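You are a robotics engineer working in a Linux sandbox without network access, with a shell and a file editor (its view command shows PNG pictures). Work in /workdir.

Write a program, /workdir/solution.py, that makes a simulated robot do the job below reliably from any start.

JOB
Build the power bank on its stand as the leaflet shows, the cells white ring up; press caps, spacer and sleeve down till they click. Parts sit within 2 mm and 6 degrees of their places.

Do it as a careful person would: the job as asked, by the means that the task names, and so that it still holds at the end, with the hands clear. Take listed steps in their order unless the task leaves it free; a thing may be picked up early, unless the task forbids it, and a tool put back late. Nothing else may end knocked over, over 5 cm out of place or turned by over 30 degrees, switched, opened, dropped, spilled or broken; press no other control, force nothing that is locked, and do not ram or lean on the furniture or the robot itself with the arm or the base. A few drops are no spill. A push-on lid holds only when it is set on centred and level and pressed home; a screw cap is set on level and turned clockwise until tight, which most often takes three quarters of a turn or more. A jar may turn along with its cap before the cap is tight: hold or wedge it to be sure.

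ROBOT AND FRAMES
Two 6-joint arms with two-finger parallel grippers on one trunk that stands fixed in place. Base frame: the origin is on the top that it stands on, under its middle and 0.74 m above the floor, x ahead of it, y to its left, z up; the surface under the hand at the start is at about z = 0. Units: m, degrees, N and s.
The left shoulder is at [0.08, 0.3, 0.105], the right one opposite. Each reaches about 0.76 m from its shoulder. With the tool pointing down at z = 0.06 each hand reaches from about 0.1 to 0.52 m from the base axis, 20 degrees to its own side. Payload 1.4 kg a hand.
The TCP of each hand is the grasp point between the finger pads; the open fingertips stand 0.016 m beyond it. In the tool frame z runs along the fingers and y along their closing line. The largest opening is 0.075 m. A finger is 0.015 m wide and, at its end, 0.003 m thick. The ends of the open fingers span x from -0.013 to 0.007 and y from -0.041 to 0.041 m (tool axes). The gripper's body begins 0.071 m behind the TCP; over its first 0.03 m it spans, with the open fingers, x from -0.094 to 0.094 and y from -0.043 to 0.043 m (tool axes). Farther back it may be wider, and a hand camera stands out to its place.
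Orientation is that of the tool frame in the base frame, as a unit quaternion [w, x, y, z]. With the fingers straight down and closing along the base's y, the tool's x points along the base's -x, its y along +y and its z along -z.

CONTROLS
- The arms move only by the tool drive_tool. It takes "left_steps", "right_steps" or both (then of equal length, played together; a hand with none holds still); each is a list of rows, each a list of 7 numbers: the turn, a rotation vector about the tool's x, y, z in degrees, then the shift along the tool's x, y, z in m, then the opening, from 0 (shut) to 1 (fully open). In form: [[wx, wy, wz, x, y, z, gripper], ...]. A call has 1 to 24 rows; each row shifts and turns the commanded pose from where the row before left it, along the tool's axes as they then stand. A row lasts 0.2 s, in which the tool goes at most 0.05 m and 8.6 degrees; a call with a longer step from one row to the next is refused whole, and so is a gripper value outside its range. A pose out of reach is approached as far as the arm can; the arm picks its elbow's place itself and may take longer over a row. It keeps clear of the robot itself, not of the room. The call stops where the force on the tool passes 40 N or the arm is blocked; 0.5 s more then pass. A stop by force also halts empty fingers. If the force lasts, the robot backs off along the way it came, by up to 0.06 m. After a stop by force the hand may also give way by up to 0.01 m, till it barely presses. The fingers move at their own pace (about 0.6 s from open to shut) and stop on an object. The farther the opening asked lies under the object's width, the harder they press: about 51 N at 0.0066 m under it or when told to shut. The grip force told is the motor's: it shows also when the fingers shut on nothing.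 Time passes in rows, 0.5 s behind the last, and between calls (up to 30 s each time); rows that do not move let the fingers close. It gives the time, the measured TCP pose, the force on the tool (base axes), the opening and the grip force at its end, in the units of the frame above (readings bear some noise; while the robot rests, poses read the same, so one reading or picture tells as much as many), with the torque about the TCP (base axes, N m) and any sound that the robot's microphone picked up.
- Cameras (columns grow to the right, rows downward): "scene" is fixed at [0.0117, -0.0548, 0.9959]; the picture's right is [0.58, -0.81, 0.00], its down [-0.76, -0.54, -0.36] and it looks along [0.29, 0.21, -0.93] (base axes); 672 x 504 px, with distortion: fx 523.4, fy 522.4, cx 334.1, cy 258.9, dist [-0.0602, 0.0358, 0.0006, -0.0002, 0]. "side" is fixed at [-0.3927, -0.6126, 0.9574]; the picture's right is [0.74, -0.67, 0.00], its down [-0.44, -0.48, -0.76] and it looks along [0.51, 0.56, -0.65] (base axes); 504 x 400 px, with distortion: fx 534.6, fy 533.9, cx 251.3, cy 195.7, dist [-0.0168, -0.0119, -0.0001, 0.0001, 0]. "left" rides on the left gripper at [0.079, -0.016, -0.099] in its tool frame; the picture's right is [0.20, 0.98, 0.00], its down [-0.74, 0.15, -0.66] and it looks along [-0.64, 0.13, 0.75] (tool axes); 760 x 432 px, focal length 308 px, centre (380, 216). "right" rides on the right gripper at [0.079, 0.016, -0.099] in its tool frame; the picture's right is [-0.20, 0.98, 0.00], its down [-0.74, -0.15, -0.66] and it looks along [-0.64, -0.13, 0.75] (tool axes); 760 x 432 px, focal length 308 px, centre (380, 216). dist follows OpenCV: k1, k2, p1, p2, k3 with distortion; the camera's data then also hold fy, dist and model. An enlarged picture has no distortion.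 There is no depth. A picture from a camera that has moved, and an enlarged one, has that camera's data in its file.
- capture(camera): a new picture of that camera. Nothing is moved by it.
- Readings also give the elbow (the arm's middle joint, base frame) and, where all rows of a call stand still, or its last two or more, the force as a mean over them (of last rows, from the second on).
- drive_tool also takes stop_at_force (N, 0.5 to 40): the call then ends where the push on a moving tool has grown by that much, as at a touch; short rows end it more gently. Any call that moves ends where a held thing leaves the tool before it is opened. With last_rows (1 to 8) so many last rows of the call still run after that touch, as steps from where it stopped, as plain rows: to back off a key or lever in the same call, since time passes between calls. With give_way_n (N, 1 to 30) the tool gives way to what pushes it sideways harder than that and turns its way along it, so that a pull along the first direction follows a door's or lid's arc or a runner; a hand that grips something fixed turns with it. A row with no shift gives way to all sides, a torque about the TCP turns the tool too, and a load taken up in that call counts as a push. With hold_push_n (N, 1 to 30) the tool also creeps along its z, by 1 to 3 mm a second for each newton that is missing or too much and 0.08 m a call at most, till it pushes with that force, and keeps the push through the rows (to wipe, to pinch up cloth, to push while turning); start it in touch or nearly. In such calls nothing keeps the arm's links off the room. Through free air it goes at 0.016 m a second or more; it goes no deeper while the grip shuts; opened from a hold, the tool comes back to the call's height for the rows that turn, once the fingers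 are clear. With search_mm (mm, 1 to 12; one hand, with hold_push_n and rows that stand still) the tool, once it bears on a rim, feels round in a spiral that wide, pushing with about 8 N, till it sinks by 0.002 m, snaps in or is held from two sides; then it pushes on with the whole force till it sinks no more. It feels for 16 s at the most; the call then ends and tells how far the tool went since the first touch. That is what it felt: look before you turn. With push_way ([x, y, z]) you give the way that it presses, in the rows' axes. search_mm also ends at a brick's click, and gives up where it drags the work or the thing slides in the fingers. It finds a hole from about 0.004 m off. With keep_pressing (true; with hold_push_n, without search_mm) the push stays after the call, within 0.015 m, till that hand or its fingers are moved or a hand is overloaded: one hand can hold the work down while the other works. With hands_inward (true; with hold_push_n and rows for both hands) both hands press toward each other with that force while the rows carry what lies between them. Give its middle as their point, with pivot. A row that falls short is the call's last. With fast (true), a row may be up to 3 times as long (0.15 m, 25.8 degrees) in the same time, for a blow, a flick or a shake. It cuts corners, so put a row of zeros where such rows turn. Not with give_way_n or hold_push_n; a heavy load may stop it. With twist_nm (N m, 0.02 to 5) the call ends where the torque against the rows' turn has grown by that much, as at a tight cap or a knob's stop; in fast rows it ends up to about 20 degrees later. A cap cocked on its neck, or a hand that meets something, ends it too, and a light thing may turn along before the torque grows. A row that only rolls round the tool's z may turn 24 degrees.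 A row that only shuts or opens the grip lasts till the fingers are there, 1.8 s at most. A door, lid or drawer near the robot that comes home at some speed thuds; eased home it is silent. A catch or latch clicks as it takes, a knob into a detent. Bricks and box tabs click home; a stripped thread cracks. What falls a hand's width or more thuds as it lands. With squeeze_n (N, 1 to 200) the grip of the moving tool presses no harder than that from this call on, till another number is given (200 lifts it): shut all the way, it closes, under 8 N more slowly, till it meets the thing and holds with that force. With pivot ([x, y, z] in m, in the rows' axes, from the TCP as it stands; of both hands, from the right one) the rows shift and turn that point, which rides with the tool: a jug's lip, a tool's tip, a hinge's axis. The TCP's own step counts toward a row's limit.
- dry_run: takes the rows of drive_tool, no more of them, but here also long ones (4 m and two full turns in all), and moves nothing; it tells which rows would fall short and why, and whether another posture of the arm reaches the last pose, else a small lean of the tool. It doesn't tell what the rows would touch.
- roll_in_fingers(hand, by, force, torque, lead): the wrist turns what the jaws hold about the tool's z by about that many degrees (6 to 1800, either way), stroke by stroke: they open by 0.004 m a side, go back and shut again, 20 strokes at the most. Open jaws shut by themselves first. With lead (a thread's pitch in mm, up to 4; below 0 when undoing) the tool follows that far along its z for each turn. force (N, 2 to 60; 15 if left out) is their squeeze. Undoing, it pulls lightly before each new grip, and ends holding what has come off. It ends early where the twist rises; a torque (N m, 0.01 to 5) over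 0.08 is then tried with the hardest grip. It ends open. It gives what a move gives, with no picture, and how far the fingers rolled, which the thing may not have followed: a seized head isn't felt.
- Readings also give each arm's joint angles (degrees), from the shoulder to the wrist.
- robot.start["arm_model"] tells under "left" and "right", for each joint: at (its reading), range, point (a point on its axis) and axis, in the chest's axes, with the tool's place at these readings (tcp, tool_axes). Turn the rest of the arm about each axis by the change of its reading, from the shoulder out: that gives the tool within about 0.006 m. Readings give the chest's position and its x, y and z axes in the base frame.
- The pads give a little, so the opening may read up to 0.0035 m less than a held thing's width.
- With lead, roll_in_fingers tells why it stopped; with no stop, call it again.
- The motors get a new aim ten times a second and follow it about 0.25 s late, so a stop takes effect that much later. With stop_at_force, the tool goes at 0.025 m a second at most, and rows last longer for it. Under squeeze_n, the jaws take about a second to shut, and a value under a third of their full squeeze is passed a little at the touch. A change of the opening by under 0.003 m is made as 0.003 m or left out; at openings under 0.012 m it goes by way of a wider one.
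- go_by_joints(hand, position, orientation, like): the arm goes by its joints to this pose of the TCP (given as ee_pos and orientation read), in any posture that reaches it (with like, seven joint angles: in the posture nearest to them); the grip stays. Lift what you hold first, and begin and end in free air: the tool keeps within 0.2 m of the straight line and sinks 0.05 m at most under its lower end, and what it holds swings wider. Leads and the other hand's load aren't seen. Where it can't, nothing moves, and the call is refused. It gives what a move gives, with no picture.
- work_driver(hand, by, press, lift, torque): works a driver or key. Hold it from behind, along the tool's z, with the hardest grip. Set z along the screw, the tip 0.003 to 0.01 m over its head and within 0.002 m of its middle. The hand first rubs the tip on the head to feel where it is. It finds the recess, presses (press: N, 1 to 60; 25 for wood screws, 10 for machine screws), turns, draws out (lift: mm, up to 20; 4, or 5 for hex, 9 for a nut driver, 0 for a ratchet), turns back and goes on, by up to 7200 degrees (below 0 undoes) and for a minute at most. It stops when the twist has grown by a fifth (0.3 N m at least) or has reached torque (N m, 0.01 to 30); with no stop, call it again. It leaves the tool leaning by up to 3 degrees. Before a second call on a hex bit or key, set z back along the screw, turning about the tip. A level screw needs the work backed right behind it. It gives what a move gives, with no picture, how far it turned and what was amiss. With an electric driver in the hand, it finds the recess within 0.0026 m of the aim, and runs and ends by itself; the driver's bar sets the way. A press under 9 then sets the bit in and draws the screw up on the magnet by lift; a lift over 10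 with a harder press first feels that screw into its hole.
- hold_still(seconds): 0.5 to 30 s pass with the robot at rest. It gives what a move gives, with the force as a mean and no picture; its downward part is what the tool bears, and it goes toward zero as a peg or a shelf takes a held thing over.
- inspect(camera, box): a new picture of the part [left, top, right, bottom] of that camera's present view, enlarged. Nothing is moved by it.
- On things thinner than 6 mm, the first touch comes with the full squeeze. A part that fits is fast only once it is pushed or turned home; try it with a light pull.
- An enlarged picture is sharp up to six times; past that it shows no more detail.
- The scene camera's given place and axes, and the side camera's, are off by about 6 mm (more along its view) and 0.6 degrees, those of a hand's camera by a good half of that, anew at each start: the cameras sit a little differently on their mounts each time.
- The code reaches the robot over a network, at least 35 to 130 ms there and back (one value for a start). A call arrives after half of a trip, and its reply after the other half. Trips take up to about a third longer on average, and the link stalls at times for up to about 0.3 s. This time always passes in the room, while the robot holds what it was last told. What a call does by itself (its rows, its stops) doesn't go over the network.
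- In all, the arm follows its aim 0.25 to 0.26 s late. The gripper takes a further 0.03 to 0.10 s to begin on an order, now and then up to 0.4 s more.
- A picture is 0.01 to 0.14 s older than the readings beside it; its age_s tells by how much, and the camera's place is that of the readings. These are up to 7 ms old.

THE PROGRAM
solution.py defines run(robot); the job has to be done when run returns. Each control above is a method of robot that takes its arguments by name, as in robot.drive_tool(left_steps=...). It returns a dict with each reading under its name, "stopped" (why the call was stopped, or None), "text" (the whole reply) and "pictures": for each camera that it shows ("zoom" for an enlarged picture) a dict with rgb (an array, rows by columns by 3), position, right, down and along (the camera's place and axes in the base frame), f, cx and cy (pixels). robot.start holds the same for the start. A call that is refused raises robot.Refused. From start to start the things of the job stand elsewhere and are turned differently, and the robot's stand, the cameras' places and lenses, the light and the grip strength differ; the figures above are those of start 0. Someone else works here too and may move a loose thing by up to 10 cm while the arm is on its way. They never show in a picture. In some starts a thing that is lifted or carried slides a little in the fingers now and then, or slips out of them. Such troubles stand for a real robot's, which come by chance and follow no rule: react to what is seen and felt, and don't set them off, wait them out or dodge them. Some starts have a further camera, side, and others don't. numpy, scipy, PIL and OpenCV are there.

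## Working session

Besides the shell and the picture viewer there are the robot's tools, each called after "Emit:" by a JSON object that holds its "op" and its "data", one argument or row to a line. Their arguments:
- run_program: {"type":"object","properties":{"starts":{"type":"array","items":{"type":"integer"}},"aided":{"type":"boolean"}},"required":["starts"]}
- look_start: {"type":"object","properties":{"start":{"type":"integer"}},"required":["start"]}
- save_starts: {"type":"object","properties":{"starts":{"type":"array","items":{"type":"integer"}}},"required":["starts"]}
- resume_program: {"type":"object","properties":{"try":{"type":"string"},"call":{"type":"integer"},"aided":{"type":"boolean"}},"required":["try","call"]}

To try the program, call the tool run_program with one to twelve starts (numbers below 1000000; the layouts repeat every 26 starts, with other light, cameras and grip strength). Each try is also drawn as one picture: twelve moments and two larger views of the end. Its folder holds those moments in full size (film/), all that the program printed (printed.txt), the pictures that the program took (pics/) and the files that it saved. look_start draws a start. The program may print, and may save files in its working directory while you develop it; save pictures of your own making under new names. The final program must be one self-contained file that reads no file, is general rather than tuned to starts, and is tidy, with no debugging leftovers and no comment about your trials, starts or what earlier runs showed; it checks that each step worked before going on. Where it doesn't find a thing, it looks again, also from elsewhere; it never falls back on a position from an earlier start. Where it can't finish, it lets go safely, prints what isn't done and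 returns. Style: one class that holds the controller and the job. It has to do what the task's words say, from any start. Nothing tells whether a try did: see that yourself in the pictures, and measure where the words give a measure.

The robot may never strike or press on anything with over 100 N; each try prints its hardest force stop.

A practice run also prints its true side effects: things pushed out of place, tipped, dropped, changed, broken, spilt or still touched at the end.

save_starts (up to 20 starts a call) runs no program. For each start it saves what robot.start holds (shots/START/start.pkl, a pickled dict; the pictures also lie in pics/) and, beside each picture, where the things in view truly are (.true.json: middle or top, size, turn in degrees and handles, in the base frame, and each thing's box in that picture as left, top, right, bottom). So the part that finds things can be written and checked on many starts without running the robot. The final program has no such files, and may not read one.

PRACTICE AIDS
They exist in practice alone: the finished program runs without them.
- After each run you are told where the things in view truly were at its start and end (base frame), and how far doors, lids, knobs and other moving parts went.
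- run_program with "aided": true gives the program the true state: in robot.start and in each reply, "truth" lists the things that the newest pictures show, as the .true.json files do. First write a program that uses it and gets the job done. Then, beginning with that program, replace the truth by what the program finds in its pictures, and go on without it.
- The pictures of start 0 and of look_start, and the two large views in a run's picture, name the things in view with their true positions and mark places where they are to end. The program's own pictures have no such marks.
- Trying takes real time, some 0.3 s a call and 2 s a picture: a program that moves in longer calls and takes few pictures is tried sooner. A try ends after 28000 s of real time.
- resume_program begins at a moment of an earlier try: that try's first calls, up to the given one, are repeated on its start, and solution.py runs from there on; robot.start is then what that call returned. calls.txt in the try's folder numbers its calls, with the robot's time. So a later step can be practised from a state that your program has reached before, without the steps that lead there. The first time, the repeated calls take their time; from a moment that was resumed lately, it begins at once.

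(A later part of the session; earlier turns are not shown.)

Emit:
{"op": "run_program", "data": {
  "starts": [104,105,106,110,112,119,121,122,125,126,129,135],
  "aided": true
}}

```text
start 104: the program ran to its end; ended at 1247 s after 777 calls; force stops 0; side effects: none; picture: runs/056_start104/film.png
truly, at the start (base frame, m): steel assembly stand middle [0.276, 0.114, 0.009], turned -171.0 degrees; copper contact plate middle [0.26, 0.334, 0.015], turned -116.0 degrees; purple round cell middle [0.047, 0.105, 0.033], turned 92.0 degrees; purple round cell middle [0.416, -0.122, 0.033], turned -12.0 degrees; purple round cell middle [0.447, 0.064, 0.033], turned 91.0 degrees; purple round cell middle [0.386, 0.137, 0.033], turned 151.0 degrees; purple round cell middle [0.454, 0.113, 0.033], turned 128.0 degrees; red cell bridge middle [0.466, 0.3, 0.008], turned -89.0 degrees; green charger board middle [0.361, 0.285, 0.018], turned -116.0 degrees; black foot cap middle [0.21, 0.358, 0.018], turned -116.0 degrees; white cell spacer middle [0.112, -0.001, 0.011], turned -58.0 degrees; blue metal sleeve middle [0.455, -0.024, 0.043], turned -94.0 degrees; grey top cap middle [0.205, -0.016, 0.004], turned -119.0 degrees; orange dust cap middle [0.258, -0.11, 0.005], turned 24.0 degrees; orange dust cap middle [0.125, 0.169, 0.005], turned -95.0 degrees; teal phone back middle [0.324, -0.39, 0.031], turned -90.0 degrees
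truly, at the end (base frame, m): steel assembly stand middle [0.276, 0.114, 0.009], turned -171.0 degrees; copper contact plate middle [0.276, 0.114, 0.021], turned -171.0 degrees; purple round cell middle [0.317, 0.121, 0.055], turned 123.0 degrees; purple round cell middle [0.255, 0.111, 0.055], turned -39.0 degrees; purple round cell middle [0.276, 0.114, 0.055], turned 163.0 degrees; purple round cell middle [0.297, 0.118, 0.055], turned -89.0 degrees; purple round cell middle [0.235, 0.107, 0.055], turned -29.0 degrees; red cell bridge middle [0.276, 0.114, 0.087], turned -171.0 degrees; green charger board middle [0.276, 0.114, 0.095], turned 9.0 degrees; black foot cap middle [0.276, 0.114, 0.019], turned -171.0 degrees; white cell spacer middle [0.276, 0.114, 0.032], turned 9.0 degrees; blue metal sleeve middle [0.276, 0.114, 0.062], turned -171.0 degrees; grey top cap middle [0.276, 0.114, 0.105], turned 9.0 degrees; orange dust cap middle [0.302, 0.118, 0.108], turned 10.0 degrees; orange dust cap middle [0.25, 0.11, 0.108], turned -170.0 degrees; long parts board middle [0.285, 0.322, 0.007], turned -116.0 degrees
cell: the left arm was stopped: stopped in row 6 (left hand): the held thing left the tool; the commanded pose is now the measured one
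cell: the left arm was stopped: stopped in row 10 (left hand): the held thing left the tool; the commanded pose is now the measured one
cell: injected drop
bridge: the left arm is blocked
bridge: injected drop
board: the board sits badly in the fingers
board: the left arm was stopped: stopped in row 15 (left hand): the held thing left the tool; the commanded pose is now the measured one
The board has slipped out right over its place.
top cap: injected drop
dust cap: injected drop
The power bank is built.

start 105: the program ran to its end; ended at 447 s after 222 calls; force stops 0; side effects: none; picture: runs/056_start105/film.png
truly, at the start (base frame, m): steel assembly stand middle [0.281, 0.144, 0.009], turned 89.0 degrees; copper contact plate middle [0.244, 0.339, 0.015], turned -101.0 degrees; purple round cell middle [0.206, 0.196, 0.033], turned 35.0 degrees; purple round cell middle [0.276, -0.154, 0.033], turned -83.0 degrees; purple round cell middle [0.242, -0.079, 0.033], turned 174.0 degrees; purple round cell middle [0.368, 0.077, 0.033], turned 75.0 degrees; purple round cell middle [0.297, -0.052, 0.033], turned -24.0 degrees; red cell bridge middle [0.444, 0.143, 0.008], turned 62.0 degrees; green charger board middle [0.354, 0.319, 0.018], turned -101.0 degrees; black foot cap middle [0.189, 0.35, 0.018], turned -101.0 degrees; white cell spacer middle [0.441, -0.136, 0.011], turned -135.0 degrees; blue metal sleeve middle [0.17, -0.16, 0.015], turned 4.0 degrees; grey top cap middle [0.189, 0.002, 0.004], turned 163.0 degrees; orange dust cap middle [0.109, 0.181, 0.005], turned 170.0 degrees; orange dust cap middle [0.133, -0.069, 0.005], turned -91.0 degrees; teal phone back middle [0.324, -0.39, 0.031], turned -90.0 degrees
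truly, at the end (base frame, m): steel assembly stand middle [0.281, 0.144, 0.009], turned 89.0 degrees; copper contact plate middle [0.281, 0.144, 0.021], turned -92.0 degrees; purple round cell middle [0.206, 0.196, 0.033], turned 35.0 degrees; purple round cell middle [0.276, -0.154, 0.033], turned -83.0 degrees; purple round cell middle [0.242, -0.079, 0.033], turned 174.0 degrees; purple round cell middle [0.368, 0.077, 0.033], turned 75.0 degrees; purple round cell middle [0.297, -0.052, 0.033], turned -24.0 degrees; red cell bridge middle [0.444, 0.143, 0.008], turned 62.0 degrees; green charger board middle [0.354, 0.319, 0.018], turned -101.0 degrees; black foot cap middle [0.281, 0.144, 0.019], turned 89.0 degrees; white cell spacer middle [0.447, -0.128, 0.011], turned -137.0 degrees; blue metal sleeve middle [0.17, -0.16, 0.015], turned 4.0 degrees; grey top cap middle [0.189, 0.002, 0.004], turned 163.0 degrees; orange dust cap middle [0.109, 0.181, 0.005], turned 170.0 degrees; orange dust cap middle [0.133, -0.069, 0.005], turned -91.0 degrees; black cell holder middle [0.354, -0.045, 0.008], turned -90.0 degrees
plate: injected drop
plate: the plate was not gripped well
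spacer: injected drop
spacer: the right arm is blocked
spacer: the right arm is blocked
spacer: the right arm is blocked
spacer: the right arm is blocked
spacer: the right arm is blocked
spacer: the right arm is blocked
spacer: the right arm is blocked
spacer: the right arm is blocked
spacer: the right arm is blocked
withdrawing: the right arm is blocked
withdrawing: the right arm is blocked
withdrawing: the right arm is blocked
Giving up: the spacer could not be fitted.
Not fitted: spacer, cell, bridge, board, sleeve, top cap, dust cap.

start 106: the program ran to its end; ended at 1034 s after 629 calls; force stops 0; side effects: none; picture: runs/056_start106/film.png
truly, at the start (base frame, m): steel assembly stand middle [0.301, 0.261, 0.009], turned -92.0 degrees; copper contact plate middle [0.209, 0.465, 0.015], turned -84.0 degrees; purple round cell middle [0.212, -0.078, 0.033], turned 80.0 degrees; purple round cell middle [0.283, 0.053, 0.033], turned -93.0 degrees; purple round cell middle [0.141, 0.137, 0.033], turned -8.0 degrees; purple round cell middle [0.164, 0.002, 0.033], turned 98.0 degrees; purple round cell middle [0.126, 0.182, 0.033], turned -138.0 degrees; red cell bridge middle [0.193, 0.174, 0.008], turned -97.0 degrees; green charger board middle [0.32, 0.478, 0.018], turned -84.0 degrees; black foot cap middle [0.153, 0.459, 0.018], turned -84.0 degrees; white cell spacer middle [0.412, 0.278, 0.011], turned -64.0 degrees; blue metal sleeve middle [0.438, 0.111, 0.015], turned 113.0 degrees; grey top cap middle [0.141, 0.066, 0.004], turned 12.0 degrees; orange dust cap middle [0.531, -0.021, 0.005], turned 69.0 degrees; orange dust cap middle [0.18, 0.275, 0.005], turned 147.0 degrees; teal phone back middle [0.324, -0.29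, 0.031], turned -90.0 degrees
truly, at the end (base frame, m): steel assembly stand middle [0.301, 0.261, 0.009], turned -92.0 degrees; copper contact plate middle [0.302, 0.26, 0.021], turned -92.0 degrees; purple round cell middle [0.299, 0.219, 0.055], turned 124.0 degrees; purple round cell middle [0.301, 0.261, 0.055], turned 107.0 degrees; purple round cell middle [0.303, 0.303, 0.055], turned 145.0 degrees; purple round cell middle [0.302, 0.282, 0.055], turned -116.0 degrees; purple round cell middle [0.3, 0.24, 0.055], turned -31.0 degrees; red cell bridge middle [0.301, 0.261, 0.087], turned 87.0 degrees; green charger board middle [0.301, 0.261, 0.095], turned 87.0 degrees; black foot cap middle [0.301, 0.261, 0.019], turned -92.0 degrees; white cell spacer middle [0.301, 0.261, 0.032], turned 87.0 degrees; blue metal sleeve middle [0.301, 0.261, 0.062], turned 87.0 degrees; grey top cap middle [0.301, 0.261, 0.105], turned -93.0 degrees; orange dust cap middle [0.303, 0.287, 0.108], turned -93.0 degrees; orange dust cap middle [0.3, 0.235, 0.108], turned -93.0 degrees; long parts board middle [0.237, 0.468, 0.007], turned -84.0 degrees
bridge: injected drop
bridge: the left arm was stopped: stopped in row 6 (left hand): the held thing left the tool; the commanded pose is now the measured one
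top cap: injected drop
The power bank is built.

start 110: the program ran to its end; ended at 954 s after 568 calls; force stops 0; side effects: none; picture: runs/056_start110/film.png
truly, at the start (base frame, m): steel assembly stand middle [0.152, 0.047, 0.009], turned -100.0 degrees; copper contact plate middle [0.221, 0.375, 0.015], turned -111.0 degrees; purple round cell middle [0.408, -0.216, 0.033], turned -64.0 degrees; purple round cell middle [0.172, 0.18, 0.033], turned 27.0 degrees; purple round cell middle [0.311, 0.065, 0.033], turned 11.0 degrees; purple round cell middle [0.445, 0.039, 0.033], turned -39.0 degrees; purple round cell middle [0.435, 0.179, 0.033], turned 121.0 degrees; red cell bridge middle [0.249, 0.29, 0.013], turned -104.0 degrees; green charger board middle [0.325, 0.335, 0.018], turned -111.0 degrees; black foot cap middle [0.169, 0.395, 0.018], turned -111.0 degrees; white cell spacer middle [0.404, 0.132, 0.011], turned -174.0 degrees; blue metal sleeve middle [0.448, -0.114, 0.015], turned 77.0 degrees; grey top cap middle [0.13, -0.125, 0.004], turned 173.0 degrees; orange dust cap middle [0.142, -0.066, 0.005], turned 106.0 degrees; orange dust cap middle [0.294, 0.007, 0.005], turned 112.0 degrees; teal phone back middle [0.324, -0.39, 0.031], turned -90.0 degrees
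truly, at the end (base frame, m): steel assembly stand middle [0.152, 0.047, 0.009], turned -100.0 degrees; copper contact plate middle [0.152, 0.047, 0.021], turned 80.0 degrees; purple round cell middle [0.159, 0.088, 0.055], turned -44.0 degrees; purple round cell middle [0.148, 0.027, 0.055], turned 43.0 degrees; purple round cell middle [0.144, 0.006, 0.055], turned -11.0 degrees; purple round cell middle [0.156, 0.068, 0.055], turned 10.0 degrees; purple round cell middle [0.152, 0.047, 0.055], turned 125.0 degrees; red cell bridge middle [0.152, 0.047, 0.087], turned 80.0 degrees; green charger board middle [0.152, 0.047, 0.095], turned 80.0 degrees; black foot cap middle [0.152, 0.047, 0.019], turned 80.0 degrees; white cell spacer middle [0.152, 0.047, 0.032], turned 80.0 degrees; blue metal sleeve middle [0.152, 0.047, 0.062], turned 80.0 degrees; grey top cap middle [0.152, 0.047, 0.105], turned -100.0 degrees; orange dust cap middle [0.156, 0.073, 0.108], turned 79.0 degrees; orange dust cap middle [0.147, 0.022, 0.108], turned 80.0 degrees; long parts board middle [0.247, 0.365, 0.007], turned -111.0 degrees
sleeve: injected drop
dust cap: injected drop
The power bank is built.

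start 112: the program ran to its end; ended at 1056 s after 721 calls; force stops 1, the hardest at 42 N; side effects: none; picture: runs/056_start112/film.png
truly, at the start (base frame, m): steel assembly stand middle [0.333, 0.049, 0.009], turned -94.0 degrees; copper contact plate middle [0.297, 0.247, 0.015], turned -95.0 degrees; purple round cell middle [-0.005, -0.161, 0.033], turned -149.0 degrees; purple round cell middle [0.153, -0.16, 0.033], turned -177.0 degrees; purple round cell middle [0.276, -0.065, 0.033], turned 93.0 degrees; purple round cell middle [0.141, 0.006, 0.033], turned 80.0 degrees; purple round cell middle [0.446, -0.124, 0.033], turned 169.0 degrees; red cell bridge middle [0.361, 0.216, 0.013], turned 78.0 degrees; green charger board middle [0.409, 0.238, 0.018], turned -95.0 degrees; black foot cap middle [0.241, 0.252, 0.018], turned -95.0 degrees; white cell spacer middle [0.442, -0.025, 0.011], turned -117.0 degrees; blue metal sleeve middle [0.193, -0.277, 0.015], turned 87.0 degrees; grey top cap middle [0.294, -0.188, 0.004], turned -88.0 degrees; orange dust cap middle [0.216, 0.065, 0.005], turned 85.0 degrees; orange dust cap middle [0.182, 0.052, 0.005], turned -18.0 degrees; long parts board middle [0.325, 0.245, 0.007], turned -95.0 degrees
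truly, at the end (base frame, m): steel assembly stand middle [0.333, 0.049, 0.009], turned -94.0 degrees; copper contact plate middle [0.333, 0.049, 0.021], turned 85.0 degrees; purple round cell middle [0.331, 0.029, 0.055], turned 144.0 degrees; purple round cell middle [0.334, 0.07, 0.055], turned -108.0 degrees; purple round cell middle [0.336, 0.091, 0.055], turned -11.0 degrees; purple round cell middle [0.329, 0.008, 0.055], turned 57.0 degrees; red cell bridge middle [0.332, 0.05, 0.087], turned -95.0 degrees; green charger board middle [0.281, 0.055, 0.006], turned -98.0 degrees; black foot cap middle [0.333, 0.049, 0.019], turned 85.0 degrees; white cell spacer middle [0.333, 0.049, 0.032], turned -95.0 degrees; blue metal sleeve middle [0.193, -0.277, 0.015], turned 87.0 degrees; grey top cap middle [0.294, -0.188, 0.004], turned -88.0 degrees; orange dust cap middle [0.216, 0.065, 0.005], turned 85.0 degrees; orange dust cap middle [0.182, 0.052, 0.005], turned -18.0 degrees; long parts board middle [0.324, 0.245, 0.007], turned -95.0 degrees; teal phone back middle [0.324, -0.49, 0.031], turned -90.0 degrees
cell: injected drop
board: injected drop
board: the left arm was stopped: stopped in row 1 (left hand): the held thing left the tool; the commanded pose is now the measured one
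board: no board is in sight
board: the board is not where it was
board: the board is not where it was
board: no board is in sight
Giving up: the board could not be fitted.
Not fitted: board, sleeve, top cap, dust cap.

start 119: the program ran to its end; ended at 687 s after 420 calls; force stops 0; side effects: none; picture: runs/056_start119/film.png
truly, at the start (base frame, m): steel assembly stand middle [0.336, 0.365, 0.009], turned -88.0 degrees; copper contact plate middle [0.295, 0.535, 0.015], turned -90.0 degrees; purple round cell middle [0.249, 0.339, 0.033], turned -53.0 degrees; purple round cell middle [0.419, 0.155, 0.033], turned 44.0 degrees; purple round cell middle [0.213, 0.297, 0.033], turned -76.0 degrees; purple round cell middle [0.417, 0.345, 0.033], turned 153.0 degrees; purple round cell middle [0.179, 0.137, 0.033], turned -27.0 degrees; red cell bridge middle [0.087, 0.548, 0.008], turned -58.0 degrees; green charger board middle [0.407, 0.535, 0.018], turned -90.0 degrees; black foot cap middle [0.239, 0.535, 0.018], turned -90.0 degrees; white cell spacer middle [0.15, 0.221, 0.011], turned 16.0 degrees; blue metal sleeve middle [0.446, 0.042, 0.015], turned -91.0 degrees; grey top cap middle [0.176, 0.408, 0.004], turned 170.0 degrees; orange dust cap middle [0.448, 0.254, 0.005], turned 22.0 degrees; orange dust cap middle [0.289, 0.142, 0.005], turned 78.0 degrees; teal phone back middle [0.324, -0.19, 0.031], turned -90.0 degrees
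truly, at the end (base frame, m): steel assembly stand middle [0.329, 0.358, 0.009], turned -88.0 degrees; copper contact plate middle [0.304, 0.359, 0.018], turned -88.0 degrees; purple round cell middle [0.257, 0.327, 0.009], turned 87.0 degrees; purple round cell middle [0.419, 0.155, 0.033], turned 44.0 degrees; purple round cell middle [0.213, 0.297, 0.033], turned -76.0 degrees; purple round cell middle [0.417, 0.345, 0.033], turned 153.0 degrees; purple round cell middle [0.179, 0.137, 0.033], turned -27.0 degrees; red cell bridge middle [0.087, 0.548, 0.008], turned -58.0 degrees; green charger board middle [0.407, 0.535, 0.018], turned -90.0 degrees; black foot cap middle [0.329, 0.358, 0.019], turned -88.0 degrees; white cell spacer middle [0.15, 0.221, 0.011], turned 16.0 degrees; blue metal sleeve middle [0.446, 0.042, 0.015], turned -91.0 degrees; grey top cap middle [0.176, 0.408, 0.004], turned 170.0 degrees; orange dust cap middle [0.448, 0.254, 0.005], turned 22.0 degrees; orange dust cap middle [0.289, 0.142, 0.005], turned 78.0 degrees; black cell holder middle [0.354, 0.155, 0.008], turned -90.0 degrees
plate: injected drop
plate: the left fingers have landed on something
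plate: the plate was not gripped well
plate: the left fingers have landed on something
plate: the left fingers have landed on something
plate: the plate sits badly in the fingers
plate: the plate sits badly in the fingers
plate: the plate sits badly in the fingers
plate: the plate was not gripped well
plate: the plate was not gripped well
Giving up: the plate could not be fitted.
Not fitted: plate, spacer, cell, bridge, board, sleeve, top cap, dust cap.

start 121: the program ran to its end; ended at 1467 s after 864 calls; force stops 0; side effects: none; picture: runs/056_start121/film.png
truly, at the start (base frame, m): steel assembly stand middle [0.316, 0.056, 0.009], turned -85.0 degrees; copper contact plate middle [0.292, 0.254, 0.015], turned -80.0 degrees; purple round cell middle [0.364, -0.271, 0.033], turned 102.0 degrees; purple round cell middle [0.215, -0.145, 0.033], turned 77.0 degrees; purple round cell middle [0.173, -0.006, 0.033], turned -48.0 degrees; purple round cell middle [0.204, -0.066, 0.033], turned 178.0 degrees; purple round cell middle [0.471, -0.191, 0.033], turned -58.0 degrees; red cell bridge middle [0.431, 0.077, 0.008], turned 57.0 degrees; green charger board middle [0.402, 0.275, 0.018], turned -80.0 degrees; black foot cap middle [0.237, 0.244, 0.018], turned -80.0 degrees; white cell spacer middle [0.109, -0.146, 0.011], turned 47.0 degrees; blue metal sleeve middle [0.428, -0.094, 0.015], turned -85.0 degrees; grey top cap middle [0.083, 0.078, 0.004], turned 81.0 degrees; orange dust cap middle [0.132, -0.053, 0.005], turned -57.0 degrees; orange dust cap middle [0.206, 0.057, 0.005], turned -15.0 degrees; long parts board middle [0.319, 0.259, 0.007], turned -80.0 degrees
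truly, at the end (base frame, m): steel assembly stand middle [0.316, 0.056, 0.009], turned -85.0 degrees; copper contact plate middle [0.316, 0.056, 0.021], turned -84.0 degrees; purple round cell middle [0.312, 0.098, 0.055], turned 97.0 degrees; purple round cell middle [0.316, 0.056, 0.055], turned 51.0 degrees; purple round cell middle [0.32, 0.014, 0.055], turned 30.0 degrees; purple round cell middle [0.318, 0.036, 0.055], turned 146.0 degrees; red cell bridge middle [0.316, 0.057, 0.087], turned 95.0 degrees; green charger board middle [0.316, 0.056, 0.095], turned -85.0 degrees; black foot cap middle [0.316, 0.056, 0.019], turned 95.0 degrees; white cell spacer middle [0.316, 0.056, 0.032], turned 95.0 degrees; blue metal sleeve middle [0.316, 0.056, 0.062], turned -85.0 degrees; grey top cap middle [0.316, 0.056, 0.105], turned 95.0 degrees; orange dust cap middle [0.319, 0.03, 0.108], turned -85.0 degrees; orange dust cap middle [0.314, 0.082, 0.108], turned -85.0 degrees; long parts board middle [0.32, 0.26, 0.007], turned -79.0 degrees; teal phone back middle [0.324, -0.49, 0.031], turned -90.0 degrees
foot cap: injected drop
cell: injected drop
board: injected drop
board: the board sits badly in the fingers
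dust cap: injected drop
dust cap: injected drop
dust cap: injected drop
dust cap: the dust cap is not where it was
dust cap: injected drop
The power bank is built.

start 122: the program ran to its end; ended at 258 s after 271 calls; force stops 0; side effects: none; picture: runs/056_start122/film.png
truly, at the start (base frame, m): steel assembly stand middle [0.363, 0.243, 0.009], turned -59.0 degrees; copper contact plate middle [0.194, 0.476, 0.015], turned -103.0 degrees; purple round cell middle [0.433, 0.385, 0.033], turned -172.0 degrees; purple round cell middle [0.213, -0.026, 0.033], turned 63.0 degrees; purple round cell middle [0.228, 0.132, 0.033], turned 165.0 degrees; purple round cell middle [0.464, 0.233, 0.033], turned 106.0 degrees; purple round cell middle [0.22, 0.09, 0.033], turned 99.0 degrees; red cell bridge middle [0.28, 0.554, 0.011], turned -103.0 degrees; green charger board middle [0.303, 0.451, 0.018], turned -103.0 degrees; black foot cap middle [0.139, 0.488, 0.018], turned -103.0 degrees; white cell spacer middle [0.175, 0.208, 0.011], turned 127.0 degrees; blue metal sleeve middle [0.443, 0.024, 0.015], turned 87.0 degrees; grey top cap middle [0.278, 0.019, 0.004], turned 79.0 degrees; orange dust cap middle [0.199, 0.014, 0.005], turned -64.0 degrees; orange dust cap middle [0.387, -0.1, 0.005], turned -19.0 degrees; teal phone back middle [0.324, -0.29, 0.031], turned -90.0 degrees
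truly, at the end (base frame, m): steel assembly stand middle [0.363, 0.243, 0.009], turned -59.0 degrees; copper contact plate middle [0.218, 0.462, 0.007], turned -116.0 degrees; purple round cell middle [0.433, 0.385, 0.033], turned -172.0 degrees; purple round cell middle [0.213, -0.026, 0.033], turned 63.0 degrees; purple round cell middle [0.228, 0.132, 0.033], turned 165.0 degrees; purple round cell middle [0.464, 0.233, 0.033], turned 106.0 degrees; purple round cell middle [0.22, 0.09, 0.033], turned 99.0 degrees; red cell bridge middle [0.281, 0.555, 0.011], turned -103.0 degrees; green charger board middle [0.303, 0.452, 0.018], turned -103.0 degrees; black foot cap middle [0.363, 0.243, 0.019], turned 121.0 degrees; white cell spacer middle [0.175, 0.208, 0.011], turned 127.0 degrees; blue metal sleeve middle [0.443, 0.024, 0.015], turned 87.0 degrees; grey top cap middle [0.278, 0.019, 0.004], turned 79.0 degrees; orange dust cap middle [0.199, 0.014, 0.005], turned -64.0 degrees; orange dust cap middle [0.387, -0.1, 0.005], turned -19.0 degrees; long parts board middle [0.222, 0.47, 0.007], turned -103.0 degrees
plate: injected drop
plate: the left fingers have landed on something
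plate: the left fingers have landed on something
plate: the left fingers have landed on something
plate: the left fingers have landed on something
plate: the left fingers have landed on something
plate: the left fingers have landed on something
plate: the left fingers have landed on something
plate: the left fingers have landed on something
plate: the left fingers have landed on something
Giving up: the plate could not be fitted.
Not fitted: plate, spacer, cell, bridge, board, sleeve, top cap, dust cap.

start 125: the program ran to its end; ended at 47 s after 64 calls; force stops 0; side effects: none; picture: runs/056_start125/film.png
truly, at the start (base frame, m): steel assembly stand middle [0.232, 0.281, 0.009], turned 172.0 degrees; copper contact plate middle [0.298, 0.466, 0.015], turned -100.0 degrees; purple round cell middle [0.054, 0.069, 0.033], turned 85.0 degrees; purple round cell middle [0.1, -0.079, 0.033], turned 6.0 degrees; purple round cell middle [0.367, 0.304, 0.033], turned 6.0 degrees; purple round cell middle [0.489, 0.0, 0.033], turned -167.0 degrees; purple round cell middle [0.422, 0.188, 0.033], turned -131.0 degrees; red cell bridge middle [0.427, 0.295, 0.008], turned 70.0 degrees; green charger board middle [0.408, 0.448, 0.018], turned -100.0 degrees; black foot cap middle [0.243, 0.476, 0.018], turned -100.0 degrees; white cell spacer middle [0.157, 0.092, 0.011], turned -6.0 degrees; blue metal sleeve middle [0.424, 0.026, 0.043], turned -83.0 degrees; grey top cap middle [0.44, 0.168, 0.004], turned 47.0 degrees; orange dust cap middle [0.18, 0.135, 0.005], turned 46.0 degrees; orange dust cap middle [0.241, -0.032, 0.005], turned -23.0 degrees; teal phone back middle [0.324, -0.29, 0.031], turned -90.0 degrees
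truly, at the end (base frame, m): steel assembly stand middle [0.232, 0.281, 0.009], turned 172.0 degrees; copper contact plate middle [0.298, 0.466, 0.015], turned -100.0 degrees; purple round cell middle [0.054, 0.069, 0.033], turned 85.0 degrees; purple round cell middle [0.1, -0.079, 0.033], turned 6.0 degrees; purple round cell middle [0.367, 0.304, 0.033], turned 6.0 degrees; purple round cell middle [0.489, 0.0, 0.033], turned -167.0 degrees; purple round cell middle [0.422, 0.188, 0.033], turned -131.0 degrees; red cell bridge middle [0.427, 0.295, 0.008], turned 70.0 degrees; green charger board middle [0.408, 0.448, 0.018], turned -100.0 degrees; black foot cap middle [0.243, 0.476, 0.018], turned -100.0 degrees; white cell spacer middle [0.157, 0.092, 0.011], turned -6.0 degrees; blue metal sleeve middle [0.424, 0.026, 0.043], turned -83.0 degrees; grey top cap middle [0.44, 0.168, 0.004], turned 47.0 degrees; orange dust cap middle [0.18, 0.135, 0.005], turned 46.0 degrees; orange dust cap middle [0.241, -0.032, 0.005], turned -23.0 degrees; new socket board middle [0.289, -0.155, 0.015], turned -90.0 degrees
Giving up: the stand is not in sight.
Not fitted: foot cap, plate, spacer, cell, bridge, board, sleeve, top cap, dust cap.

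start 126: the program ran to its end; ended at 1483 s after 939 calls; force stops 0; side effects: none; picture: runs/056_start126/film.png
truly, at the start (base frame, m): steel assembly stand middle [0.206, 0.341, 0.009], turned 94.0 degrees; copper contact plate middle [0.3, 0.552, 0.015], turned -76.0 degrees; purple round cell middle [0.312, 0.286, 0.033], turned -157.0 degrees; purple round cell middle [0.484, 0.066, 0.033], turned 85.0 degrees; purple round cell middle [0.26, 0.212, 0.033], turned -64.0 degrees; purple round cell middle [0.418, 0.43, 0.033], turned -82.0 degrees; purple round cell middle [0.431, 0.266, 0.033], turned 24.0 degrees; red cell bridge middle [0.075, 0.55, 0.008], turned 67.0 degrees; green charger board middle [0.408, 0.578, 0.018], turned -76.0 degrees; black foot cap middle [0.245, 0.539, 0.018], turned -76.0 degrees; white cell spacer middle [0.266, 0.096, 0.011], turned -53.0 degrees; blue metal sleeve middle [0.348, 0.381, 0.015], turned -90.0 degrees; grey top cap middle [0.042, 0.145, 0.004], turned -10.0 degrees; orange dust cap middle [0.087, 0.031, 0.005], turned 30.0 degrees; orange dust cap middle [0.204, -0.008, 0.005], turned -148.0 degrees; teal phone back middle [0.324, -0.19, 0.031], turned -90.0 degrees
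truly, at the end (base frame, m): steel assembly stand middle [0.212, 0.376, 0.009], turned 99.0 degrees; copper contact plate middle [0.212, 0.375, 0.021], turned -81.0 degrees; purple round cell middle [0.208, 0.396, 0.055], turned 51.0 degrees; purple round cell middle [0.219, 0.334, 0.055], turned -28.0 degrees; purple round cell middle [0.205, 0.417, 0.055], turned 109.0 degrees; purple round cell middle [0.215, 0.355, 0.055], turned 97.0 degrees; purple round cell middle [0.212, 0.375, 0.055], turned 83.0 degrees; red cell bridge middle [0.212, 0.376, 0.087], turned -80.0 degrees; green charger board middle [0.212, 0.376, 0.095], turned -80.0 degrees; black foot cap middle [0.212, 0.376, 0.019], turned -81.0 degrees; white cell spacer middle [0.212, 0.376, 0.032], turned -81.0 degrees; blue metal sleeve middle [0.212, 0.376, 0.062], turned 100.0 degrees; grey top cap middle [0.212, 0.376, 0.105], turned -81.0 degrees; orange dust cap middle [0.148, 0.301, 0.005], turned -177.0 degrees; orange dust cap middle [0.207, 0.401, 0.108], turned -81.0 degrees; long parts board middle [0.327, 0.559, 0.007], turned -76.0 degrees
spacer: injected drop
bridge: injected drop
top cap: injected drop
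dust cap: injected drop
dust cap: the left fingers have landed on something
dust cap: the dust cap is not where it was
dust cap: the dust cap is not where it was let go
dust cap: a place cannot be seen from close by
dust cap: a place cannot be seen from close by
dust cap: the right arm would meet the robot
dust cap: the left arm would meet the robot
dust cap: the left arm would meet the robot
dust cap: the right fingers have landed on something
dust cap: the right fingers have landed on something
dust cap: the right arm would meet the robot
Giving up: the dust cap could not be fitted.
Not fitted: dust cap.

start 129: the program ran to its end; ended at 911 s after 565 calls; force stops 0; side effects: none; picture: runs/056_start129/film.png
truly, at the start (base frame, m): steel assembly stand middle [0.264, 0.1, 0.009], turned -90.0 degrees; copper contact plate middle [0.259, 0.317, 0.015], turned -96.0 degrees; purple round cell middle [0.393, 0.065, 0.033], turned 36.0 degrees; purple round cell middle [0.185, -0.212, 0.033], turned 161.0 degrees; purple round cell middle [0.331, 0.035, 0.033], turned 92.0 degrees; purple round cell middle [0.377, -0.138, 0.033], turned -107.0 degrees; purple round cell middle [0.14, 0.103, 0.033], turned 151.0 degrees; red cell bridge middle [0.386, 0.164, 0.008], turned -126.0 degrees; green charger board middle [0.37, 0.304, 0.018], turned -96.0 degrees; black foot cap middle [0.203, 0.323, 0.018], turned -96.0 degrees; white cell spacer middle [0.06, -0.145, 0.011], turned -60.0 degrees; blue metal sleeve middle [0.186, -0.119, 0.015], turned 176.0 degrees; grey top cap middle [0.058, 0.141, 0.004], turned -67.0 degrees; orange dust cap middle [0.266, -0.211, 0.005], turned 62.0 degrees; orange dust cap middle [0.21, -0.011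, 0.005], turned -109.0 degrees; red parts bin middle [0.544, 0.397, 0.063], turned -94.0 degrees
truly, at the end (base frame, m): steel assembly stand middle [0.264, 0.1, 0.009], turned -90.0 degrees; copper contact plate middle [0.264, 0.1, 0.021], turned 90.0 degrees; purple round cell middle [0.264, 0.1, 0.055], turned -92.0 degrees; purple round cell middle [0.264, 0.121, 0.055], turned 118.0 degrees; purple round cell middle [0.264, 0.079, 0.055], turned 93.0 degrees; purple round cell middle [0.264, 0.142, 0.055], turned 48.0 degrees; purple round cell middle [0.264, 0.058, 0.055], turned -112.0 degrees; red cell bridge middle [0.264, 0.1, 0.087], turned -90.0 degrees; green charger board middle [0.264, 0.1, 0.095], turned -90.0 degrees; black foot cap middle [0.264, 0.1, 0.019], turned 90.0 degrees; white cell spacer middle [0.264, 0.1, 0.032], turned -90.0 degrees; blue metal sleeve middle [0.264, 0.1, 0.062], turned 90.0 degrees; grey top cap middle [0.264, 0.1, 0.105], turned -90.0 degrees; orange dust cap middle [0.264, 0.074, 0.108], turned 90.0 degrees; orange dust cap middle [0.264, 0.126, 0.108], turned -90.0 degrees; teal phone back middle [0.274, -0.44, 0.031], turned -90.0 degrees
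board: the left arm is blocked
dust cap: the stand is not in sight
The power bank is built.

start 135: the program ran to its end; ended at 989 s after 598 calls; force stops 0; side effects: none; picture: runs/056_start135/film.png
truly, at the start (base frame, m): steel assembly stand middle [0.318, 0.335, 0.009], turned -91.0 degrees; copper contact plate middle [0.286, 0.569, 0.015], turned -87.0 degrees; purple round cell middle [0.171, 0.199, 0.033], turned -99.0 degrees; purple round cell middle [0.305, 0.218, 0.033], turned 109.0 degrees; purple round cell middle [0.231, 0.149, 0.033], turned 70.0 degrees; purple round cell middle [0.312, 0.041, 0.033], turned 33.0 degrees; purple round cell middle [0.438, 0.341, 0.033], turned -170.0 degrees; red cell bridge middle [0.097, 0.527, 0.008], turned 76.0 degrees; green charger board middle [0.397, 0.576, 0.018], turned -87.0 degrees; black foot cap middle [0.23, 0.566, 0.018], turned -87.0 degrees; white cell spacer middle [0.158, 0.018, 0.011], turned -1.0 degrees; blue metal sleeve middle [0.474, 0.081, 0.015], turned 163.0 degrees; grey top cap middle [0.167, 0.395, 0.004], turned 63.0 degrees; orange dust cap middle [0.239, 0.377, 0.005], turned -22.0 degrees; orange dust cap middle [0.123, 0.267, 0.005], turned 173.0 degrees; teal phone back middle [0.324, -0.19, 0.031], turned -90.0 degrees
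truly, at the end (base frame, m): steel assembly stand middle [0.318, 0.335, 0.009], turned -91.0 degrees; purple round cell middle [0.319, 0.378, 0.055], turned -70.0 degrees; purple round cell middle [0.317, 0.294, 0.055], turned 102.0 degrees; purple round cell middle [0.318, 0.315, 0.055], turned 133.0 degrees; purple round cell middle [0.318, 0.335, 0.055], turned 94.0 degrees; purple round cell middle [0.318, 0.357, 0.055], turned 166.0 degrees; red cell bridge middle [0.318, 0.336, 0.087], turned 89.0 degrees; green charger board middle [0.318, 0.335, 0.095], turned -91.0 degrees; black foot cap middle [0.318, 0.335, 0.019], turned -91.0 degrees; white cell spacer middle [0.318, 0.335, 0.032], turned 89.0 degrees; blue metal sleeve middle [0.318, 0.335, 0.062], turned -91.0 degrees; grey top cap middle [0.318, 0.335, 0.105], turned -91.0 degrees; orange dust cap middle [0.319, 0.361, 0.108], turned 88.0 degrees; orange dust cap middle [0.318, 0.309, 0.108], turned 88.0 degrees; long parts board middle [0.314, 0.571, 0.007], turned -87.0 degrees; teal phone back middle [0.324, -0.19, 0.031], turned -90.0 degrees
The dust cap has slipped out right over its place.
dust cap: the dust cap is not home
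dust cap: injected drop
The power bank is built.
```

```bash
cd /workdir; export OMP_NUM_THREADS=1; ls runs/056_start125 runs/056_start125/pics | head -60 | tr '\n' ' '; grep -v "   mv" runs/056_start125/log.txt | grep -i "stand\|SNAP" | cut -c1-150 | head; sed -n 225,315p src/d_vision.py; sed -n 1,17p src/d_vision.py
```

```text
runs/056_start125: calls.txt film film.png log.txt moves.pkl obs.pkl pics printed.txt solution.py state_search36.pkl state_search64.pkl view000.jpg view001.jpg view002.jpg view003.jpg  runs/056_start125/pics: 000_left.json 000_left.png 000_right.json 000_right.png 000_scene.json 000_scene.png 000_side.json 000_side.png 003_zoom.json 003_zoom.png 004_zoom.json 004_zoom.png 008_zoom.json 008_zoom.png 009_zoom.json 009_zoom.png 012_zoom.json 012_zoom.png 013_zoom.json 013_zoom.png 014_scene.json 014_scene.png 015_zoom.json 015_zoom.png 016_zoom.json 016_zoom.png 017_zoom.json 017_zoom.png 018_zoom.json 018_zoom.png 019_zoom.json 019_zoom.png 020_zoom.json 020_zoom.png 021_zoom.json 021_zoom.png 022_zoom.json 022_zoom.png 023_zoom.json 023_zoom.png 027_zoom.json 027_zoom.png SNAP search36 36
SNAP search64 64
        k = view.f / tile['f']
        move = np.c_[np.eye(2) * k, view.centre - k * (np.array([tile['cx'], tile['cy']]) - 0.5)]
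        rgb = tile['rgb'].astype(np.float32)
        same = cv2.warpAffine(whole['rgb'], np.c_[np.eye(2) * zoom / k, (0.5 * (zoom - 1) - move[:, 2]) / k],
                              rgb.shape[1::-1], borderMode=cv2.BORDER_REPLICATE)
        rgb *= (gain * np.median((same[::6, ::6] + 1.0) / (rgb[::6, ::6] + 1.0))).astype(np.float32)
        cv2.warpAffine(rgb, move, (int(width), int(height)), view.image, borderMode=cv2.BORDER_TRANSPARENT)
    return view


# ---------------------------------------------------------------- finding things

# Ranges of log(red / green), log(blue / green) and brightness.
COLOURS = {
    'table': ((-0.56, -0.24), (-0.3, -0.09), (35, 255)),
    'card': ((0.03, 0.24), (-0.33, -0.1), (45, 230)),
    'stand': ((-0.17, -0.035), (0.02, 0.16), (50, 170)),
    'holder': ((-0.12, 0.12), (-0.12, 0.12), (0, 80)),
    'foot cap': ((-0.2, 0.2), (-0.25, 0.2), (0, 62)),
    'plate': ((0.26, 0.65), (-0.55, -0.17), (60, 400)),
    'spacer': ((-0.1, 0.09), (-0.14, 0.02), (105, 400)),
    'cell': ((0.05, 0.8), (0.35, 1.3), (35, 400)),
    'bridge': ((0.8, 2.5), (-0.45, 0.25), (55, 400)),
    'board': ((-1.3, -0.45), (-0.7, -0.31), (35, 200)),
    'sleeve': ((-1.6, -0.25), (0.17, 1.0), (25, 400)),
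    'top cap': ((-0.07, 0.05), (-0.045, 0.06), (100, 400)),
    'dust cap': ((0.42, 1.0), (-1.6, -0.65), (70, 400)),
}
BENCH = np.array([[-0.1, -0.62], [0.64, 0.82]])


def coloured(view, *names):
    """Mask of the pixels that have one of the named colours."""
    if not hasattr(view, 'tints'):
        r, g, b = cv2.split(cv2.GaussianBlur(view.image, (0, 0), 0.8) + 1)
        view.tints = cv2.merge([np.log(r / g), np.log(b / g), np.maximum(np.maximum(r, g), b)])
    return np.any([cv2.inRange(view.tints, *np.transpose(COLOURS[name])) for name in names], 0)


def lookup(view, mask, points):
    """The mask's value at points given in the camera's axes; 0 outside the view."""
    scale = view.f / np.maximum(points[..., 2], 1e-3)
    u, v = (np.rint(points[..., k] * scale + view.centre[k]).astype(int) for k in (0, 1))
    within = (u >= 0) & (v >= 0) & (u < mask.shape[1]) & (v < mask.shape[0]) & (points[..., 2] > 0.02)
    return within * mask[v * within, u * within]


def likely_places(view, eye, kind, rest, count):
    """Places at which the resting thing's colour fills its outline and the bench shows round it, best first."""
    to_camera = inv(eye)
    corners = apply(rest, MODELS[kind].corners)
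    low, high = corners.min(0), corners.max(0)
    size = (high - low)[:2] / 2
    heights = (0.8 * high[2], 0.45 * high[2]) if high[2] > 0.04 else (high[2],)
    scale = view.f / max(eye[2, 3], 0.1)
    kernel = cv2.getStructuringElement(cv2.MORPH_ELLIPSE, (2 * int(scale * min(0.013, size.min() * 1.15)) + 1,) * 2)
    ground = coloured(view, 'card') if low[2] > 0.01 and kind != 'stand' else coloured(view, 'card', 'table')
    tinted = coloured(view, kind)
    if kind == 'cell':  # from above, little but its white top shows
        own = (cv2.dilate(tinted.astype(np.uint8), kernel) > 0) & ~ground
    else:
        speck = np.ones((1, 1) if kind == 'spacer' else (2, 2), np.uint8)
        own = cv2.morphologyEx(cv2.morphologyEx(tinted.astype(np.uint8), cv2.MORPH_OPEN, speck), cv2.MORPH_CLOSE, kernel) > 0
    way = rays(view, np.argwhere(own[::2, ::2])[:, ::-1] * 2) @ eye[:3, :3].T
    way = way[way[:, 2] < -0.1]
    pitch = np.clip(size.min() / 3, 3 * MM, 7 * MM)
    spots = np.rint((eye[:2, 3] + way[:, :2] * (heights[0] - eye[2, 3]) / way[:, 2:]) / pitch)
    spots = np.unique(spots @ [1, 1j]) * pitch
    spots = np.c_[spots.real, spots.imag, np.zeros(len(spots))]
    spots = spots[np.all((spots[:, :2] > BENCH[0]) & (spots[:, :2] < BENCH[1]), 1)]
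    square = np.stack(np.meshgrid(np.linspace(-0.85, 0.85, 6), np.linspace(-0.7, 0.7, 3)), -1).reshape(-1, 2)
    border = np.array([(x, y) for x in np.linspace(-1, 1, 5) for y in (-1, 0, 1) if max(abs(x), abs(y)) == 1])
    within = np.vstack([np.c_[square * size, np.full(len(square), z)] for z in heights])
    around = [np.c_[border * (size + 7 * MM), np.full(len(border), z)] for z in (low[2], high[2])]
    yaws = np.arange(0, np.pi, 10 * DEG) if size.max() > 1.2 * size.min() else np.zeros(1)
    scores = np.zeros((len(spots), len(yaws)))
    middles = apply(to_camera, spots)[:, None].astype(np.float32)
    for k, yaw in enumerate(yaws):
        R = to_camera[:3, :3] @ rot(EZ * yaw)
        clear = np.any([lookup(view, ground, middles + ring @ R.T) for ring in around], 0).mean(1)
        some = clear > 0.3
        spill = np.all([lookup(view, tinted, middles[some] + ring @ R.T) for ring in around], 0).mean(1)
        scores[some, k] = (lookup(view, own, middles[some] + within @ R.T).mean(1) - spill) * (0.3 + 0.7 * clear[some])
    places = []
    while len(places) < count and scores.size and scores.max() > 0.3:
        i, k = np.unravel_index(scores.argmax(), scores.shape)
        places.append(flat(*spots[i], yaws[k]))
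        scores[np.linalg.norm(spots - spots[i], axis=1) < max(size.max(), 0.017)] = 0
    return places




# ---------------------------------------------------------------- pictures

TABLE_COLOUR = np.array([85.0, 125.0, 104.0], np.float32)


def table_gain(rgb):
    """Gains that bring the green table top to its usual colour; None where it doesn't show."""
    r, g, b = (pixels := rgb[::4, ::4].reshape(-1, 3).astype(np.float32)).T
    table = pixels[(g > 1.3 * r) & (g > 1.06 * b) & (b > 1.05 * r) & (g < 2.6 * r) & (g > 40) & (g < 250)]
    if len(table) < 0.04 * len(pixels):
        return None
    lit = table[table[:, 1] >= np.median(table[:, 1])]
    return TABLE_COLOUR / np.median(lit, axis=0)
```

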